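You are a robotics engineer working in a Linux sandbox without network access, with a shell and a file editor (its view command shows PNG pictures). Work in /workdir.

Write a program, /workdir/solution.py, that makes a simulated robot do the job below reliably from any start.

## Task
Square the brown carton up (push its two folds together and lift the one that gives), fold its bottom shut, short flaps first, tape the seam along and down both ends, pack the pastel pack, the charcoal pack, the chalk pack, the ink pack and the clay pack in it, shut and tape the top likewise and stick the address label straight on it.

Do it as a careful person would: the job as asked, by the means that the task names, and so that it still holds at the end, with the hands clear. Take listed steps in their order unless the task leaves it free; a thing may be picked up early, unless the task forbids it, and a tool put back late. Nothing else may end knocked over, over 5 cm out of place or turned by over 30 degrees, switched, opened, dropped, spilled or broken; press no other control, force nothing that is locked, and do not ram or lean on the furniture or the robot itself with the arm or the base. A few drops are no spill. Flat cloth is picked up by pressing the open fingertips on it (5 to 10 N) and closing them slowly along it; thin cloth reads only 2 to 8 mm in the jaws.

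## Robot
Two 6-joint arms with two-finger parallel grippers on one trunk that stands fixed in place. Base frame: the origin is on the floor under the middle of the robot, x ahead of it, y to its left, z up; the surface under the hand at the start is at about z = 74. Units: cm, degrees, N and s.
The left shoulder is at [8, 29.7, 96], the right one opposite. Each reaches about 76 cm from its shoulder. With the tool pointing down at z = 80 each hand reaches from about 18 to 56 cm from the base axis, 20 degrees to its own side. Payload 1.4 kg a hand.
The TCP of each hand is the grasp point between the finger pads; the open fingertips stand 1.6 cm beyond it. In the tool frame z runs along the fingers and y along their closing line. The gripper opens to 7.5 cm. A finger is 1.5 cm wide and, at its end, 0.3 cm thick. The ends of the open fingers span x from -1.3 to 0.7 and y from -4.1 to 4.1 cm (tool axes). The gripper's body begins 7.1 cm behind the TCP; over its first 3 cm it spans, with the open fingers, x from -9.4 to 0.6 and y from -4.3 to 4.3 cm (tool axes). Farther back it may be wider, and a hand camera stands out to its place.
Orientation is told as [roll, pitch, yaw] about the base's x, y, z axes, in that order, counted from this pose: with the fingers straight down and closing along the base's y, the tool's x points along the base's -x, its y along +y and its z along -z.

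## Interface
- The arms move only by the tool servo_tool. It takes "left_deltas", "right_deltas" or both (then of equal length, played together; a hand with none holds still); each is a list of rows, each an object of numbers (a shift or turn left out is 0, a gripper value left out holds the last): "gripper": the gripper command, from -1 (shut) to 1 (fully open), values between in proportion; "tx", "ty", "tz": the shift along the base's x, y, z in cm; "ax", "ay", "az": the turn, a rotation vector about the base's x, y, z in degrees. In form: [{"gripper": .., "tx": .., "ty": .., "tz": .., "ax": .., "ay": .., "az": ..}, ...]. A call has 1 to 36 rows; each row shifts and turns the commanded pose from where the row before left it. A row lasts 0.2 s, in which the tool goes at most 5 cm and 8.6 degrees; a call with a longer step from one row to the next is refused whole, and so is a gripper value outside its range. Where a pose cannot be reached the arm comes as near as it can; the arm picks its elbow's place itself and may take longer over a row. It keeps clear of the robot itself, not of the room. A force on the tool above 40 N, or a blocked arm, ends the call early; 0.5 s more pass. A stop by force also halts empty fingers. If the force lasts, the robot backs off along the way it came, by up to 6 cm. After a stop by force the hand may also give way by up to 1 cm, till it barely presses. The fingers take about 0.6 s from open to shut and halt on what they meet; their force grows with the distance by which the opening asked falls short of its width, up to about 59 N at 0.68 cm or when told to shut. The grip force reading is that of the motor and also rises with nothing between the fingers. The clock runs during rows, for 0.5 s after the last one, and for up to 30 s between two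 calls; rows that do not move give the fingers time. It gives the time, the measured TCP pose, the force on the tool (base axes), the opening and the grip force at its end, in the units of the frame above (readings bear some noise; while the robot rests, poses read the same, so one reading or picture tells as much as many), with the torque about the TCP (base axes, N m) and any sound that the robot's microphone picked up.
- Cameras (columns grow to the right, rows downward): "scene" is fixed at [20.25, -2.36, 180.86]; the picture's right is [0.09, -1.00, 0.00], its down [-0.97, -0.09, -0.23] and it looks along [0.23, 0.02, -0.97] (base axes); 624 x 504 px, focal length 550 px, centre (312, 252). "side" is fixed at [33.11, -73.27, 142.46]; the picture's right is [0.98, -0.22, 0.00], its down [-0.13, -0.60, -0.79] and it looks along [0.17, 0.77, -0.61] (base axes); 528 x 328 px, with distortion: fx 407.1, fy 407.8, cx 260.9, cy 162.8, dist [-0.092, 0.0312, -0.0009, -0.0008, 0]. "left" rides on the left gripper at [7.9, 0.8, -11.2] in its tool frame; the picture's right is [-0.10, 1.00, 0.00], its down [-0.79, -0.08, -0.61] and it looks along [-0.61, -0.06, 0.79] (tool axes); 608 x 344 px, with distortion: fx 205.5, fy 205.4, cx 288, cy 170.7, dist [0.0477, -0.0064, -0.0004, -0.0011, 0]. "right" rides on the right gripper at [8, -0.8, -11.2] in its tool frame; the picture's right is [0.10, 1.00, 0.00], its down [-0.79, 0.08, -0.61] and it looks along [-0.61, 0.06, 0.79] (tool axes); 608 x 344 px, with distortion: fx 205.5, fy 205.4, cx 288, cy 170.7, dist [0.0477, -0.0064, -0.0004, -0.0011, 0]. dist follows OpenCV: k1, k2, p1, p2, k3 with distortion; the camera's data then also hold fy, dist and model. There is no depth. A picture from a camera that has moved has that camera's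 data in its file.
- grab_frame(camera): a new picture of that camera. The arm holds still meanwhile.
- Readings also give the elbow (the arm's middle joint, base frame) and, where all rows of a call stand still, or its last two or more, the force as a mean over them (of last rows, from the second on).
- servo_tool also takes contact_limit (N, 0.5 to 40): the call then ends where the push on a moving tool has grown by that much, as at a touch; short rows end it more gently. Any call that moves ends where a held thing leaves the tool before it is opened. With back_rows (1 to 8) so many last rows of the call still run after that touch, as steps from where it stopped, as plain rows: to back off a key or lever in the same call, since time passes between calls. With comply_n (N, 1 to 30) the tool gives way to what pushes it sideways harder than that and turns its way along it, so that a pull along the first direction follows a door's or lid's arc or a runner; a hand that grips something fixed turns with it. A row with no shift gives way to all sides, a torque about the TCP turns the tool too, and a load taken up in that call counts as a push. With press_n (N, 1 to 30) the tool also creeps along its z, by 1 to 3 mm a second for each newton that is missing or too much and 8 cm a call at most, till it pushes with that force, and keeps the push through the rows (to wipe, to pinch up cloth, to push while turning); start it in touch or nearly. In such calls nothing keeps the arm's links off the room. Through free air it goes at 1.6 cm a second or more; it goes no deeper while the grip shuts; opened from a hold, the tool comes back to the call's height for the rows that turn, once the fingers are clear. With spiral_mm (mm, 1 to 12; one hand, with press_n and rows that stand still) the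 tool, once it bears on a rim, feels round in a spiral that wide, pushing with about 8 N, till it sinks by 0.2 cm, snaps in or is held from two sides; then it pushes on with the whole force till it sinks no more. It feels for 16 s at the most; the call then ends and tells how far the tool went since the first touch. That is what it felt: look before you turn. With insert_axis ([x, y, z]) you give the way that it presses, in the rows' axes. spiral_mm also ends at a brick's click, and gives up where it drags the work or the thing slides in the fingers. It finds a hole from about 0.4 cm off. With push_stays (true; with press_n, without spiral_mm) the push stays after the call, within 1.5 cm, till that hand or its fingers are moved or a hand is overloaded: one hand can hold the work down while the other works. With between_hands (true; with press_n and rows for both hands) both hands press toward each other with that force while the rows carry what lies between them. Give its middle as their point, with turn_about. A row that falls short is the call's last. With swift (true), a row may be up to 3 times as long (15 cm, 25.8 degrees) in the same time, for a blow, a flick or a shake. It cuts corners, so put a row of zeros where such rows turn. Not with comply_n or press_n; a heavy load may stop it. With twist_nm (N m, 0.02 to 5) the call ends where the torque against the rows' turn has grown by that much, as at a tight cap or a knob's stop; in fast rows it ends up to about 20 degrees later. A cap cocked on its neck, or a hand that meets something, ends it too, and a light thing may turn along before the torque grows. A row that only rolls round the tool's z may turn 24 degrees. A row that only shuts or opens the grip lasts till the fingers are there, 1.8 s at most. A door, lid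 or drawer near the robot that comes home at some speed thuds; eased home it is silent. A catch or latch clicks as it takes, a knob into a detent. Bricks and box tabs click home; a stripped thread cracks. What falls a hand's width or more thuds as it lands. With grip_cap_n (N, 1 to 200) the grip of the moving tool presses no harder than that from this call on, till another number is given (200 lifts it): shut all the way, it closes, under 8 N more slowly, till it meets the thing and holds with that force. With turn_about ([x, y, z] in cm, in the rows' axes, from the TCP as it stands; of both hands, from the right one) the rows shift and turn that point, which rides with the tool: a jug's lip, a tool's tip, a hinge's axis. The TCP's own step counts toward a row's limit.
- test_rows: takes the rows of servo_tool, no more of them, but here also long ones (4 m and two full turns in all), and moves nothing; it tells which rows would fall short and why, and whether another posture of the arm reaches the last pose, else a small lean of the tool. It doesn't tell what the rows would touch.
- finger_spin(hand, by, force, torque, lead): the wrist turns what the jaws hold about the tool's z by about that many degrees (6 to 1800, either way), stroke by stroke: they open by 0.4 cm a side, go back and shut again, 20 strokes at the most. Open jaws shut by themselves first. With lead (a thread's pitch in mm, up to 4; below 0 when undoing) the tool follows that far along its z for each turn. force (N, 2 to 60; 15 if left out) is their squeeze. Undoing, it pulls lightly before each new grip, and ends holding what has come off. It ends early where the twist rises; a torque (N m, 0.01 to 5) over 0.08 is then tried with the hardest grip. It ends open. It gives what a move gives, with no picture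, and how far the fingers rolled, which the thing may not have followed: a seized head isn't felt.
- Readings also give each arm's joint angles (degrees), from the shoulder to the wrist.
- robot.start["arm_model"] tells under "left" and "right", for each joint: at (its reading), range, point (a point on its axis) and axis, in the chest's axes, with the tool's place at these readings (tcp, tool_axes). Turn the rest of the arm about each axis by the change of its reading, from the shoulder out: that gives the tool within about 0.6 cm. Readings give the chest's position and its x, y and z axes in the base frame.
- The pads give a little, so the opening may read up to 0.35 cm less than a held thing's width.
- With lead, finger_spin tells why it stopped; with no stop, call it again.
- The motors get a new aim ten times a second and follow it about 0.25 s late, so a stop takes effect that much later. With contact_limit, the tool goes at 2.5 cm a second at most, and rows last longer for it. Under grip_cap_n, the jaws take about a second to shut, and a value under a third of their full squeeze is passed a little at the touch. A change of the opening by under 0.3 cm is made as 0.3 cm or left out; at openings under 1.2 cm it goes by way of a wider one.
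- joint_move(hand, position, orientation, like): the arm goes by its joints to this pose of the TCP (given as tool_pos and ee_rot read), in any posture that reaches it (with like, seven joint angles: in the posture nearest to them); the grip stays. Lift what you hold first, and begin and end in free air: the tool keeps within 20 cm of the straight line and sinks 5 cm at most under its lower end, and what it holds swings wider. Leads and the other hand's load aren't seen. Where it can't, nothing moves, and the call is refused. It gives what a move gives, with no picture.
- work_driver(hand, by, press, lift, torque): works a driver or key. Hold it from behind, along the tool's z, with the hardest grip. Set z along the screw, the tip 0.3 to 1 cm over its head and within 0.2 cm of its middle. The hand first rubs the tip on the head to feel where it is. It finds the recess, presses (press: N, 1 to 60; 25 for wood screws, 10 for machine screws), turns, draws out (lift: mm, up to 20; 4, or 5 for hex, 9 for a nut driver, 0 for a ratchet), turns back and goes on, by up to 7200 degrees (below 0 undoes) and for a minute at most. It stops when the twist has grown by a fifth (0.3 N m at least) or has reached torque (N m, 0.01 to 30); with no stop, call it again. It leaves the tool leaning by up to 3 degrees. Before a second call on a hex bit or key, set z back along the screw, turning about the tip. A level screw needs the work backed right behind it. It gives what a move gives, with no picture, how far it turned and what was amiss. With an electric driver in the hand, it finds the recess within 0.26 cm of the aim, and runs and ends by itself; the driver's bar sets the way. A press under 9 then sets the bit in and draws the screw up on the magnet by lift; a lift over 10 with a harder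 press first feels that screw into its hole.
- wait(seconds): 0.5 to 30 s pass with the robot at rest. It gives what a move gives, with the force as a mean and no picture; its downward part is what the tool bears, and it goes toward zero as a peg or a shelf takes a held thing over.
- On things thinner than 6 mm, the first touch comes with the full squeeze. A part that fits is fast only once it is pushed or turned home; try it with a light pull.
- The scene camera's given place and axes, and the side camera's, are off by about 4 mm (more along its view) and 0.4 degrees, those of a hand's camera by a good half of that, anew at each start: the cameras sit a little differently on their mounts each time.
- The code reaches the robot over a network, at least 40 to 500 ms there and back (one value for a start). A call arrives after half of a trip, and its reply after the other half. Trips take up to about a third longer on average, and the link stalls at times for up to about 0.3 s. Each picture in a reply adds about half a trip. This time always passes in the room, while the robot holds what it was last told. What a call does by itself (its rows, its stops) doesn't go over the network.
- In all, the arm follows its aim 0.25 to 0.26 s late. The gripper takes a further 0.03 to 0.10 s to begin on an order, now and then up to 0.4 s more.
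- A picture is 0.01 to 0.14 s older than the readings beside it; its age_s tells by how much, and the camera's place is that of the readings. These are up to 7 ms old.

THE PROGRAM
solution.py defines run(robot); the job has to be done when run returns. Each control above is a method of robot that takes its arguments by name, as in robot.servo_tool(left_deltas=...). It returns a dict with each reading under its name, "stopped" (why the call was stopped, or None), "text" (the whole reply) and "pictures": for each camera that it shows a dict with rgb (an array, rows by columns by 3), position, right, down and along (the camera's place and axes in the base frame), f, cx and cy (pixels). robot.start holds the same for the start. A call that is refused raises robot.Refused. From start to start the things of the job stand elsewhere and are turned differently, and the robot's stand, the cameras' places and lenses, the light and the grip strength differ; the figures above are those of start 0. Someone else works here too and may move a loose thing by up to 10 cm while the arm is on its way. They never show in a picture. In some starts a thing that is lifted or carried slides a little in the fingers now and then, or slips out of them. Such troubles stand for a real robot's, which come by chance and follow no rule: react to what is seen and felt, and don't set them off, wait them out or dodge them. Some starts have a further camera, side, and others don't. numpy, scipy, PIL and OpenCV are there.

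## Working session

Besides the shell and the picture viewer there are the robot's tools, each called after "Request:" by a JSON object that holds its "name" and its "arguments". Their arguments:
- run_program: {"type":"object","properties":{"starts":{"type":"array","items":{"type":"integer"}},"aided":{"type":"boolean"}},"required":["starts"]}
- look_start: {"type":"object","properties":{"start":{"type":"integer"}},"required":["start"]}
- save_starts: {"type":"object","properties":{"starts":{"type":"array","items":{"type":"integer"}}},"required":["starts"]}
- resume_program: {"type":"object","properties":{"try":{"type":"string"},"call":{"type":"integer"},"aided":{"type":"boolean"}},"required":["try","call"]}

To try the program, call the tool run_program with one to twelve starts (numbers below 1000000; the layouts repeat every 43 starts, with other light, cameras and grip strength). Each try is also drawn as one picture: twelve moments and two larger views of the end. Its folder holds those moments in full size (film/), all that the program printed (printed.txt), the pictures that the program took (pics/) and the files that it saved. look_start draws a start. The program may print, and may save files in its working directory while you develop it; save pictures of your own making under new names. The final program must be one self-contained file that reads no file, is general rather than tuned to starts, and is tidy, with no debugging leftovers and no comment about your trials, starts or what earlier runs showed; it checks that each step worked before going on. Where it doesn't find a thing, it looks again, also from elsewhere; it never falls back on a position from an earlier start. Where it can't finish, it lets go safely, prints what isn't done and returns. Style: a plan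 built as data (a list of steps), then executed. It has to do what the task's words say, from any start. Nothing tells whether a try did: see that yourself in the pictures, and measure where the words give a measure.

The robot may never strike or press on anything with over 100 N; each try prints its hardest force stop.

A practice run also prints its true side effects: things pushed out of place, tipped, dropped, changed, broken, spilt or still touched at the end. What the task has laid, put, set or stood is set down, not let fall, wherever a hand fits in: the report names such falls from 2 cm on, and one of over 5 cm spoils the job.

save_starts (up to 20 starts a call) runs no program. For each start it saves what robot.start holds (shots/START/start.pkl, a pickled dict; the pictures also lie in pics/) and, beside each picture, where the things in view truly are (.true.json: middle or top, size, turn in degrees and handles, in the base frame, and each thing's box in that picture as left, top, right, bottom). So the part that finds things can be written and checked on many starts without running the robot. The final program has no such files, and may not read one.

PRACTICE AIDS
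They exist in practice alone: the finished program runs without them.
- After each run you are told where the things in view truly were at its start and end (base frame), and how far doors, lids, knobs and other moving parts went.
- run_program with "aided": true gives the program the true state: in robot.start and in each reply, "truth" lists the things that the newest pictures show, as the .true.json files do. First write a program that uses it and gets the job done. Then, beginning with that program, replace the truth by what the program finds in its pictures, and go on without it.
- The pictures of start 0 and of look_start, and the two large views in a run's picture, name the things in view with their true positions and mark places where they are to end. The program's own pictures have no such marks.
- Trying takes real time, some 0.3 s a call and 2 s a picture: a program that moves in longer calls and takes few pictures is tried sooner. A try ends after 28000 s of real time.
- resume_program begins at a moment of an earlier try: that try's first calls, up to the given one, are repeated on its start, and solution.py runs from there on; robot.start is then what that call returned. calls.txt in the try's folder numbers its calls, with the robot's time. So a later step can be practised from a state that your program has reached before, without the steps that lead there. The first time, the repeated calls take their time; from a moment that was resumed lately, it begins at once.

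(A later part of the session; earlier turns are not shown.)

```bash
cd /workdir && ls && cat solution.py && cat dev/s_g.py
```

```text
dev
mont.py
parts
pics
runs
shots
solution.py
st.py
start0
v
import sys; sys.path.insert(0,'/workdir/dev')
from s_g import *
def run(robot):
    g,(c,yaw)=resume(robot,'069_start39/ck_straight.pkl')
    def trial(c,yaw,z,phi,rho,lean,F,w=0):
        P=lambda h,z,out=0: piv(h,c,yaw,z,phi,out+w/2*cos(lean),rho=rho,lean=lean)
        for h in SIDE: g.travel(h,P(h,z,2),width=w)
        def both(*zF,**k): g.follow({h:[pushing(h,P(h,z),TIP,-axes(yaw)[0]*SIDE[h]*F) for z,F in zF] for h in SIDE},speed=1,**k)
        both((z,0),(z,F),hold=1); s='z %.1f phi %d rho %d lean %d F %d w %.1f:'%(z,phi,rho,lean,F,w); z0=np.mean([g.spot(h,TIP)[2] for h in SIDE])
        both((z+4,F),hold=2); cc,_=g.box(None); s+='  tips %.1f box %.1f F %.0f'%(np.mean([g.spot(h,TIP)[2] for h in SIDE])-z0,cc[2]-86.6,g.force('left')[1])
        print(s); both((z-0.5,F),(z,0)); g.follow({h:[P(h,z,2)] for h in SIDE},speed=1.2); return g.box(None)
    for a in ((86.5,0,-90,40,5),(86.5,0,-90,30,7),(86.5,0,-90,48,7),(86.5,0,-70,40,7),(84.5,0,-90,40,7),(84.5,0,-70,40,7),(84.5,0,-70,50,7),(84.5,0,-90,60,7,2),(84.5,0,-30,54,7,2),(84.5,0,-30,54,7,0),(84.5,0,-30,54,14,0)): c,yaw=trial(c,yaw,*a); carton(g,c,yaw,92)
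from s_f import *
def piv(h,c,yaw,z,phi,out=0,rho=-30,lean=54):
    A,B=axes(yaw); a=A*SIDE[h]
    R=turn(A,-phi)@frame(-a*sin(lean)-Z*cos(lean),a)@turn(Z,rho*SIDE[h])
    return placing(TIP,V(*c[:2],z)+a*(11.7+out),R)
def piv_aim(h,c,yaw,z,phi,F,up=0): return pushing(h,piv(h,c,yaw,z,phi),TIP,-axes(yaw)[0]*SIDE[h]*F+up*Z)
def flip(g,c,yaw,z=82.2,F=6):
    for h in SIDE: g.travel(h,piv(h,c,yaw,z,10,2.5),width=0,hold=1)
    for h in SIDE: g.settle(h,piv(h,c,yaw,z,10,2.5)[0],0.2,1)
    def both(*a,**k):
        g.follow({h:[piv_aim(h,*x) for x in a] for h in SIDE},**k); g.box(str(a[-1][2:])); print('     tips',[(g.spot(h,TIP)-V(*c[:2],0)).round(1) for h in SIDE])
    both((c,yaw,z,10,0),(c,yaw,z,10,F),speed=1,hold=1); g.pic('scene')
    c,yaw=V(43,0),90
    both((c,yaw,z+0.5,-10,F),speed=1,hold=1)
    both((c,yaw,z+8,-10,F,0.5),speed=1.2,hold=1); g.pic('scene')
    for phi in (20,45,65): both((c,yaw,z+8,phi,F,0.5),spin=5,hold=2); g.pic('scene')
    g.wait(2); g.box('waited'); g.save('hung',(c,yaw))
    both((c,yaw,87,65,F),speed=0.8); both((c,yaw,85,45,F),speed=0.8); both((c,yaw,83,30,F),speed=0.8); g.pic('scene')
    g.follow({h:[piv(h,c,yaw,83,30),piv(h,c,yaw,83,30,3)] for h in SIDE},speed=1.2); return g.box('free')
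def spit(c,yaw,z,tilt,dl,roll,F,out=0,rho=-50,lean=52):
    A,B=axes(yaw); a=A*cos(tilt)+Z*sin(tilt); up=Z*cos(tilt)-A*sin(tilt); m=V(*c[:2],z)
    zt=-a*cos(dl)-up*sin(dl); L=placing(TIP,m+a*(11.4+0.6*sin(dl)+out),frame(zt,up)@turn(Z,180-roll))
    Ar=axes(min(yaw,95))[0]
    R=placing(TIP,m-a*(11.7+out),turn(Ar,-10)@frame(Ar*sin(lean)-Z*cos(lean),-Ar)@turn(Z,-rho))
    w=0.45*Z*(F>0)
    return {'left':pushing('left',L,TIP,-a*F+w),'right':pushing('right',R,TIP,a*F+w)}
def flip2(g,c,yaw,z=84.8,F=12):
    for h,P in spit(c,yaw,z,0,36,0,0,2.5).items():
        g.travel(h,P,width=7.5 if h=='left' else 0,hold=1); g.settle(h,P[0],0.2,1)
    def both(*a,**k):
        P=[spit(*x) for x in a]
        g.follow({h:[p[h] for p in P] for h in SIDE},**k); g.box(str(a[-1][2:])); print('     tips',[(g.spot(h,TIP)-V(*c[:2],0)).round(1) for h in SIDE])
    both((c,yaw,z,0,36,0,0),(c,yaw,z,0,36,0,F),speed=1,hold=1); g.pic('scene')
    c,yaw=V(42,0),88
    both((c,yaw,z+1,0,36,0,F),speed=1,hold=1)
    both((c,yaw,91.5,17,0,0,F),speed=1.2,spin=4,hold=1); g.pic('scene')
    for r in (0,60,120): both(*[(c,yaw,91.5,17,0,r+d,F) for d in (20,40,60)],spin=6); g.pic('scene')
    both((c,yaw,85,0,36,180,F),speed=1.2,spin=4); both((c,yaw,165.85-z-0.3,0,36,180,F),speed=0.8,hold=1); g.pic('scene')
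    both((c,yaw,165.85-z,0,36,180,0),(c,yaw,165.85-z,0,36,180,0,3),speed=1.2); return g.box('free')
def stroke(g,c,yaw,z,home,z2,F=14,first=True):
    P=lambda h,c,yaw,z,phi,out=0: piv(h,c,yaw,z,phi,out,rho=-45)
    for h in SIDE: g.travel(h,P(h,c,yaw,z,45,2.5),width=0,hold=1)
    for h in SIDE: g.settle(h,P(h,c,yaw,z,45,2.5)[0],0.2,1)
    def both(*a,**k):
        g.follow({h:[pushing(h,P(h,*x[:4]),TIP,-axes(x[1])[0]*SIDE[h]*x[4]+0.45*Z*(x[2]>86)) for x in a] for h in SIDE},**k); g.box(str(a[-1][2:])); print('     tips',[(g.spot(h,TIP)-V(*c[:2],0)).round(1) for h in SIDE])
    both((c,yaw,z,45,0),(c,yaw,z,45,F),speed=1,hold=1); g.pic('scene')
    c,yaw=home,90
    both((c,yaw,z+2,45,F),speed=1,spin=4)
    both((c,yaw,90,25,F),speed=1,spin=4); both((c,yaw,90,-28,F),spin=5,hold=1); g.pic('scene')
    both((c,yaw,z2,-28,F),speed=0.8,hold=1); g.pic('scene')
    g.follow({h:[P(h,c,yaw,z2,-28),P(h,c,yaw,z2,-28,3)] for h in SIDE},speed=1.2); return g.box('free')
def flip3(g,c,yaw,home,z=82.6,F=10):
    P=lambda h,c,yaw,z,phi,out=0: piv(h,c,yaw,z,phi,out,rho=-35)
    for h in SIDE: g.travel(h,P(h,c,yaw,z,20,2.5),width=0,hold=1)
    for h in SIDE: g.settle(h,P(h,c,yaw,z,20,2.5)[0],0.2,1)
    def both(*a,**k):
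        g.follow({h:[pushing(h,P(h,*x[:4]),TIP,-axes(x[1])[0]*SIDE[h]*x[4]+0.45*Z*(x[2]>86)) for x in a] for h in SIDE},**k); g.box(str(a[-1][2:])); print('     tips',[(g.spot(h,TIP)-V(*c[:2],0)).round(1) for h in SIDE])
    both((c,yaw,z,20,0),(c,yaw,z,20,5),speed=1,hold=1)
    c,yaw=home,92
    both((c,yaw,z,20,5),speed=1,spin=4); both((c,yaw,z,20,F),speed=1)
    both((c,yaw,90,20,F),speed=1,spin=4); both((c,yaw,90,-20,F),spin=5,hold=3); both((c,yaw,90,0,F),spin=5,hold=1); g.pic('scene')
    both((c,yaw,82.5,0,F),speed=0.8,hold=1);
    both((c,yaw,82.5,0,4),speed=0.8,hold=1);
    g.follow({h:[P(h,c,yaw,82.8,0),P(h,c,yaw,82.8,0,3)] for h in SIDE},speed=1.2); return g.box('free')
```

```bash
cd /workdir && cat parts/p0_head.py parts/p1_motion.py dev/dv.py
```

```text
"""Squares up, tapes, packs, shuts and labels the brown carton.

Lengths are in cm, angles in degrees and forces in N, in the robot's base frame.
A pose is a pair (point, rotation matrix).
"""
import cv2
import numpy as np
from scipy.optimize import least_squares, minimize
from scipy.spatial.transform import Rotation

X, Y, Z = np.eye(3)
DOWN = np.diag([-1.0, 1.0, -1.0])
SIDE = {"left": 1, "right": -1}
TABLE = 74.0


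class Failed(Exception):
    """A step did not work."""


def vec(*values):
    return np.array(values, float)


def norm(v):
    return np.linalg.norm(v, axis=-1)


def unit(v):
    return v / norm(v)[..., None]


def sin(degrees):
    return np.sin(np.radians(degrees))


def cos(degrees):
    return np.cos(np.radians(degrees))


def heading(v):
    return np.degrees(np.arctan2(v[..., 1], v[..., 0]))


def wrap(degrees, period=360):
    return (degrees + period / 2) % period - period / 2


def turn(axis, degrees):
    return Rotation.from_rotvec(np.multiply.outer(np.radians(degrees), unit(axis))).as_matrix()


def turn_between(a, b):
    return Rotation.from_matrix(b @ a.T).as_rotvec(degrees=True)


def frame(z, x):
    """The rotation whose z axis is z and whose x axis is nearest to x."""
    z = unit(z)
    y = unit(np.cross(z, x))
    return np.stack([np.cross(y, z), y, z], -1)


def at_height(point, z):
    return vec(point[0], point[1], z)


def shifted(pose, by):
    return pose[0] + by, pose[1]


def backed(pose, by):
    """The pose drawn back along its fingers."""
    return pose[0] - by * pose[1][:, 2], pose[1]


def placing(spot, point, rotation):
    """The pose that puts a spot given in tool axes on a point."""
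    return point - rotation @ spot, rotation


# ---------------------------------------------------------------- the arms

UPPER_ARM, FOREARM, WRIST, HAND, HAND_OFFSET, ELBOW_KINK = 26.4, 25.22, 7.4, 16.63, 4.4, 13.76
JOINT_LOW, JOINT_HIGH = vec(-148, -88, 22, -88, 2, -118), vec(173, 118, 175, 88, 178, 118)
JOINT_STIFFNESS = vec(80, 80, 80, 10, 10, 10) * 100
OPEN = 7.5


def arm_base(hand):
    return vec(6, 30 * SIDE[hand], 96)


def forward(hand, q):
    """Tool point, tool axes and the chain shoulder, elbow, wrist, hand for joint angles (..., 6)."""
    s = SIDE[hand]
    q1, q2, q3, q4, q5, q6 = (q[..., i, None] for i in range(6))
    out = cos(q1) * X - s * sin(q1) * Y
    side = np.cross(Z, out)
    shoulder = arm_base(hand) + 2 * out
    elbow = shoulder + UPPER_ARM * (sin(q2) * out + cos(q2) * Z)
    wrist = elbow + FOREARM * (sin(q2 + q3 - ELBOW_KINK) * out + cos(q2 + q3 - ELBOW_KINK) * Z)
    link = sin(q2 + q3 + q4) * out + cos(q2 + q3 + q4) * Z
    root = wrist + WRIST * link
    z = sin(q5) * link - s * cos(q5) * side
    across = sin(q5) * side + s * cos(q5) * link
    y = cos(q6) * across - s * sin(q6) * np.cross(z, across)
    x = np.cross(y, z)
    return root + HAND * z + HAND_OFFSET * x, np.stack([x, y, z], -1), (shoulder, elbow, wrist, root)


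def inverse(hand, point, rotation):
    """Joint angles for poses, and how many degrees they keep from the arm's limits."""
    s = SIDE[hand]
    x, y, z = (rotation[..., i] for i in range(3))
    d = point - HAND * z - HAND_OFFSET * x - arm_base(hand)
    out = unit(d * (1, 1, 0))
    side = np.cross(Z, out)
    swing = np.degrees(np.arcsin(np.clip((z * side).sum(-1), -1, 1)))
    pitch = np.degrees(np.arctan2(-z[..., 2], (z * out).sum(-1)))
    link = cos(pitch)[..., None] * out - sin(pitch)[..., None] * Z
    u, v = (d * out).sum(-1) - 2 - WRIST * cos(pitch), d[..., 2] + WRIST * sin(pitch)
    span = np.hypot(u, v)
    bend = np.degrees(np.arccos(np.clip((span ** 2 - UPPER_ARM ** 2 - FOREARM ** 2) / (2 * UPPER_ARM * FOREARM), -1, 1)))
    q2 = np.degrees(np.arctan2(u, v) - np.arctan2(FOREARM * sin(bend), UPPER_ARM + FOREARM * cos(bend)))
    q3 = bend + ELBOW_KINK
    across = cos(swing)[..., None] * side - sin(swing)[..., None] * link
    roll = np.degrees(np.arctan2((np.cross(across, y) * z).sum(-1), (across * y).sum(-1)))
    q = np.stack([-s * heading(d), q2, q3, pitch - q2 - q3 + 90, 90 + s * swing, -s * roll], -1)
    beyond = np.maximum(span - UPPER_ARM - FOREARM, 0)
    return q, np.minimum(q - JOINT_LOW, JOINT_HIGH - q).min(-1) - 10 * beyond


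def pushing(hand, pose, spot, force):
    """The aim with which the soft joints bring a spot of the tool to bear with this force at this pose."""
    q = inverse(hand, *pose)[0]
    point, rotation, _ = forward(hand, q + np.vstack([np.zeros(6), 0.01 * np.eye(6)]))
    spots = point + rotation @ spot
    torque = (spots[1:] - spots[0]) @ force / np.radians(0.01)
    return forward(hand, np.clip(q + np.degrees(torque / JOINT_STIFFNESS), JOINT_LOW + 1, JOINT_HIGH - 1))[:2]


def hand_balls(width):
    """Balls (x, y, z, radius) in tool axes that fill the gripper and its camera."""
    finger = [(-0.3, 0.2, 1.0, 0.6), (-0.6, 0.3, -0.8, 1.0), (-2.2, 0.3, -1.0, 0.7), (-0.8, 0.7, -3.2, 1.3),
              (-3.8, 0.5, -3.4, 1.2), (-1.0, 0.9, -5.8, 1.5), (-4.0, 0.8, -5.8, 1.5), (-6.6, 0.6, -6.0, 1.3)]
    balls = [(x, s * (y + width / 2), z, r) for x, y, z, r in finger for s in (-1, 1)]
    balls += [(x, y, -8.8, 1.8) for x in (-1.2, -4.4, -7.6) for y in (-3, 0, 3)]
    balls += [(-4.4, 0, -12.5, 3.3), (1.5, 0, -12, 1.0), (4.5, 0, -12, 1.0), (8.5, 0, -12.2, 2.0)]
    return np.array(balls)


def arm_balls(hand, q, balls):
    """Centres (..., n, 3) and radii (n) of the balls of a whole arm."""
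    point, rotation, (shoulder, elbow, wrist, root) = forward(hand, q)
    links = [elbow + f * (wrist - elbow) for f in (0, 0.25, 0.5, 0.75, 1)] + [root, (shoulder + elbow) / 2]
    tool = point[..., None, :] + balls[:, :3] @ np.swapaxes(rotation, -1, -2)
    return np.concatenate([np.stack(links, -2), tool], -2), np.r_[5, 4, 3.6, 3.6, 4, 4, 4.5, balls[:, 3]]


def block(centre, half, rotation=np.eye(3)):
    return vec(*centre), rotation, vec(*half)


def block_distance(solid, points):
    centre, rotation, half = solid
    d = np.abs((points - centre) @ rotation) - half
    return norm(np.maximum(d, 0)) + np.minimum(d.max(-1), 0)


def between(a, b, count):
    spin = turn_between(a[1], b[1])
    return [(a[0] + f * (b[0] - a[0]), Rotation.from_rotvec(f * spin, degrees=True).as_matrix() @ a[1])
            for f in np.arange(1, count + 1) / count]


class Rig:
    """Moves the arms, and knows what they must keep clear of."""

    def __init__(self, robot):
        self.robot, self.reading = robot, robot.start
        self.aim = {hand: self.pose(hand) for hand in SIDE}
        self.load = {hand: np.zeros((0, 4)) for hand in SIDE}
        self.solids = {"table": block((80, 0, TABLE - 5), (70, 120, 5)), "mount": block((-5, 0, 86), (20, 45, 3)),
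                       "mast": block((-4, 0, 130), (3, 3, 45))}
        self.random = np.random.default_rng(0)

    def pose(self, hand):
        rotation = Rotation.from_euler("xyz", self.reading[hand + "_ee_rot"], degrees=True).as_matrix()
        return vec(*self.reading[hand + "_tool_pos"]), rotation @ DOWN

    def spot(self, hand, spot):
        point, rotation = self.pose(hand)
        return point + rotation @ spot

    def width(self, hand):
        return self.reading[hand + "_width"]

    def force(self, hand):
        return vec(*self.reading[hand + "_force"])

    def call(self, control, **arguments):
        reply = getattr(self.robot, control)(**arguments)
        if "left_tool_pos" in reply:
            self.reading = reply
        return reply

    def wait(self, seconds):
        self.call("wait", seconds=seconds)

    def play(self, paths, widths=None, hold=0, **options):
        """Runs the hands through lists of poses, a row each. Tells why they stopped, if they did."""
        count = max(len(path) for path in paths.values()) + hold
        paths = {hand: path + path[-1:] * (count - len(path)) for hand, path in paths.items()}
        for first in range(0, count, 36):
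            deltas = {}
            for hand, path in paths.items():
                rows = deltas[hand + "_deltas"] = []
                for pose in path[first:first + 36]:
                    step = np.r_[pose[0] - self.aim[hand][0], turn_between(self.aim[hand][1], pose[1])]
                    rows.append(dict(zip(("tx", "ty", "tz", "ax", "ay", "az"), step.round(4).tolist())))
                    self.aim[hand] = pose
                if first == 0 and hand in (widths or {}):
                    rows[0]["gripper"] = float(np.clip(2 * widths[hand] / OPEN - 1, -1, 1))
            reply = self.call("servo_tool", **deltas, **options)
            stop = reply["stopped"] or ("out of reach" if "out of reach" in reply["text"] else None)
            if stop:
                self.aim.update({hand: self.pose(hand) for hand in paths})
                return stop
        return None

    def follow(self, ways, speed=3.0, spin=7.0, **options):
        """Moves the hands together on straight lines through lists of poses."""
        paths = {hand: [self.aim[hand]] for hand in ways}
        for goals in zip(*ways.values()):
            count = 1
            for hand, goal in zip(ways, goals):
                last = paths[hand][-1]
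                joints = np.abs(inverse(hand, *goal)[0] - inverse(hand, *last)[0]).max()
                count = max(count, norm(goal[0] - last[0]) / speed, norm(turn_between(last[1], goal[1])) / spin, joints / 9)
            for hand, goal in zip(ways, goals):
                paths[hand] += between(paths[hand][-1], goal, int(np.ceil(count - 1e-6)))
        return self.play({hand: path[1:] for hand, path in paths.items()}, **options)

    def line(self, hand, *poses, width=None, **options):
        return self.follow({hand: poses}, widths=None if width is None else {hand: width}, **options)

    def shift(self, hand, by, **options):
        return self.line(hand, shifted(self.aim[hand], by), **options)

    def grip(self, hand, width, **options):
        return self.line(hand, self.aim[hand], width=width, hold=3, **options)

    def settle(self, hand, point, within=0.2, tries=2):
        """Takes out what friction and load leave between the tool and a point."""
        for _ in range(tries):
            error = point - self.pose(hand)[0]
            if norm(error) > within:
                self.shift(hand, error, hold=1)

    def clearance(self, hand, q, width=None, ignore=(), other=True):
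        """The least gap between an arm, with its load, and the solids and the other arm."""
        balls = np.vstack([hand_balls(self.width(hand) if width is None else width), self.load[hand]])
        centres, radii = arm_balls(hand, q, balls)
        gaps = [(block_distance(solid, centres) - radii).min(-1) for name, solid in self.solids.items()
                if not name.startswith(ignore)]
        if other:
            far = "right" if hand == "left" else "left"
            balls = np.vstack([hand_balls(self.width(far)), self.load[far]])
            others, sizes = arm_balls(far, inverse(far, *self.pose(far))[0], balls)
            squares = (centres ** 2).sum(-1)[..., None] + (others ** 2).sum(-1) - 2 * centres @ others.T
            gaps.append((np.sqrt(np.maximum(squares, 0)) - radii[:, None] - sizes).min((-1, -2)) - 1)
        return np.min(gaps, 0)

    def route(self, hand, goal, width, ignore):
        """Joint angles through which an arm gets to a pose with room to spare."""
        (start, _), (end, margin) = inverse(hand, *self.aim[hand]), inverse(hand, *goal)
        if margin < 0:
            raise Failed(f"the {hand} arm cannot reach {goal[0].round()}")
        ends = self.clearance(hand, np.array([start, end]), width, ignore)
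        f = np.linspace(0, 1, 25)
        wanted = np.minimum(3, np.minimum(ends[0] - 0.3 + 8 * f, ends[1] - 0.3 + 8 * (1 - f)))
        mix = np.array([np.interp(f, (0, 1 / 3, 2 / 3, 1), row) for row in np.eye(4)]).T
        best, cost, spread = start + np.linspace(0, 1, 4)[:, None] * (end - start), np.inf, 0
        for spread in (0, 15, 25, 25, 15, 30, 10, 20, 10, 30, 10, 5):
            ways = best + np.zeros((60 if spread else 1, 1, 1))
            ways[:, 1:3] += spread * self.random.normal(size=(len(ways), 1, 6)) * (0.7, 1, 1, 1, 1, 0.5)
            ways[:, 1:3] += spread * self.random.normal(size=(len(ways), 2, 6)) * 0.4
            ways[:, 1:3] = np.clip(ways[:, 1:3], JOINT_LOW + (5, 60, 8, 2, 8, 0), JOINT_HIGH - (5, 5, 4, 2, 8, 0))
            lack = np.maximum(wanted - self.clearance(hand, mix @ ways, width, ignore), 0).max(-1)
            costs = 400 * lack + np.abs(np.diff(ways, axis=1)).max(-1).sum(-1)
            if costs.min() < cost:
                best, cost, short = ways[costs.argmin()], costs.min(), lack[costs.argmin()]
            if short < 0.2:
                break
        if short > 2:
            raise Failed(f"the {hand} arm finds no free way to {goal[0].round()}")
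        return best

    def travel(self, hand, goal, width=None, ignore=(), speed=4.6, spin=8.0, hold=0):
        """Moves a hand through free air, round what is in the way."""
        way = self.route(hand, goal, None if width is None else max(width, self.width(hand)), ignore)
        f = np.linspace(0, 3, 241)
        q = np.array([np.interp(f, range(4), joint) for joint in way.T]).T
        points, rotations, _ = forward(hand, q)
        spins = Rotation.from_matrix(rotations[1:] @ np.swapaxes(rotations[:-1], 1, 2)).magnitude()
        rows = np.max([norm(np.diff(points, axis=0)) / speed, np.degrees(spins) / spin, np.abs(np.diff(q, axis=0)).max(1) / 10], 0)
        rows = np.r_[0, np.cumsum(rows * np.interp(f[1:], (0, 0.3, 2.6, 3), (1.6, 1, 1, 1.8)) + 1e-6)]
        marks = np.interp(np.linspace(0, rows[-1], int(rows[-1]) + 2)[1:], rows, f)
        points, rotations, _ = forward(hand, np.array([np.interp(marks, range(4), joint) for joint in way.T]).T)
        stop = self.play({hand: list(zip(points, rotations))}, None if width is None else {hand: width}, hold)
        if stop:
            raise Failed(f"the {hand} arm was stopped on its way: {stop}")

"""dev layer: loads the parts into one namespace, adds logging, truth and checkpoints"""
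import glob, pickle, os, sys, time
for _f in sorted(glob.glob('/workdir/parts/p*.py')): exec(compile(open(_f).read(),_f,'exec'),globals())
np.set_printoptions(precision=2,suppress=True,linewidth=220)
V=vec
class DRig(Rig):
    def __init__(s,robot,n=0):
        Rig.__init__(s,robot); s.n=n; s.truth={}; s.k=0; s.note(robot.start); s.log=[]
    def __getstate__(s): return {k:v for k,v in s.__dict__.items() if k!='robot'}
    def note(s,r):
        for t in r.get('truth') or []: s.truth[t['name']]=t
    def call(s,control,**kw):
        s.n+=1; r=Rig.call(s,control,**kw); s.note(r)
        for l in r.get('text','').split('\n'):
            if any(w in l.lower() for w in ('sound','heard','micro')): print('   SOUND [%d]'%s.n,l[:200])
        if control=='servo_tool' and 'out of reach' in r['text']: print('   !! [%d]'%s.n,[l[:200] for l in r['text'].split('\n') if 'out of reach' in l])
        elif r.get('stopped') and 'contact_limit' not in kw: print('   !! [%d]'%s.n,r['stopped'][:110])
        return r
    def route(s,h,goal,width,ignore):
        w=Rig.route(s,h,goal,width,ignore); q=np.array([np.interp(np.linspace(0,3,31),range(4),j) for j in w.T]).T; c=s.clearance(h,q,width,ignore)
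        if c[3:-3].min()<2: print('   route',h,'[%d] clearance'%s.n,c[::3].round(1))
        return w
    def show(s,h,tag=''):
        p,R=s.pose(h); q,m=inverse(h,*s.aim[h])
        print(f"[{s.n}] {tag} {h[0]} t{s.reading['clock']} p{p.round(1)} e{(p-s.aim[h][0]).round(1)} r{turn_between(s.aim[h][1],R).round(0)} m{m:.0f} F{s.force(h)} w{s.width(h)}")
    def pic(s,cam,name=''):
        r=s.call('grab_frame',camera=cam); P=r['pictures'][cam]; s.k+=1; name=f'p{s.k:02d}_{name}_{cam}'
        cv2.imwrite(name+'.png',P['rgb'][:,:,::-1])
        pickle.dump(dict(P=P,r={k:v for k,v in s.reading.items() if k not in('pictures','arm_model')},truth=r.get('truth'),aim=dict(s.aim)),open(name+'.pkl','wb'))
        return P
    def save(s,name,extra=None):
        pickle.dump((s,extra),open(f'ck_{name}.pkl','wb')); print('CHECKPOINT',name,'call',s.n,'t',s.reading['clock'])
    def box(s,tag='',cam='scene'):
        r=s.call('grab_frame',camera=cam); T={t['name']:t for t in r['truth']}
        W={k:V(*T[n]['centre']) for k,n in (('f','brown carton'),('b','brown carton back wall'),('l','brown carton left wall'),('r','brown carton right wall')) if n in T}
        ax=[T[n]['axis'] for n in T if n.endswith('wall')]
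        fl=' '.join('%s%s%d'%(k[13],k.split()[3][0],round(t['now'])) for k,t in sorted(T.items()) if k.endswith('flap') and abs(t['now'])>1.5)
        c=(W['f']+W['b'])/2 if 'f' in W and 'b' in W else (W['l']+W['r'])/2 if 'l' in W and 'r' in W else None
        yaw=T['brown carton']['yaw']%180 if 'brown carton' in T else None
        if tag is not None: print(tag,'c',None if c is None else c.round(1),'yaw',yaw,'axis',ax[:1],'shear',s.truth['brown carton left wall']['now'],fl,'F',s.force('left').round(),s.force('right').round())
        return c,yaw
    def world(s):
        for k,t in s.truth.items():
            if k.endswith('pack') or k in('red tape gun','label feeder'):
                s.solids[k.split()[-2] if 'gun' not in k else 'gun']=block(t['centre'],V(*t['size'])/2,turn(Z,t['yaw']))
def old(robot,path):
    sys.path.insert(0,'/workdir/dev'); o=pickle.load(open('/workdir/runs/'+path,'rb'))
    s=DRig.__new__(DRig); s.robot=type('R',(),{'start':o.r}); Rig.__init__(s,s.robot); s.robot=robot; s.aim=dict(o.cmd); s.n=o.n; s.truth=o.truth; s.k=0; return s
def resume(robot,path):
    s,extra=pickle.load(open('/workdir/runs/'+path,'rb')); s.robot=robot; s.k=0; return s,extra
```

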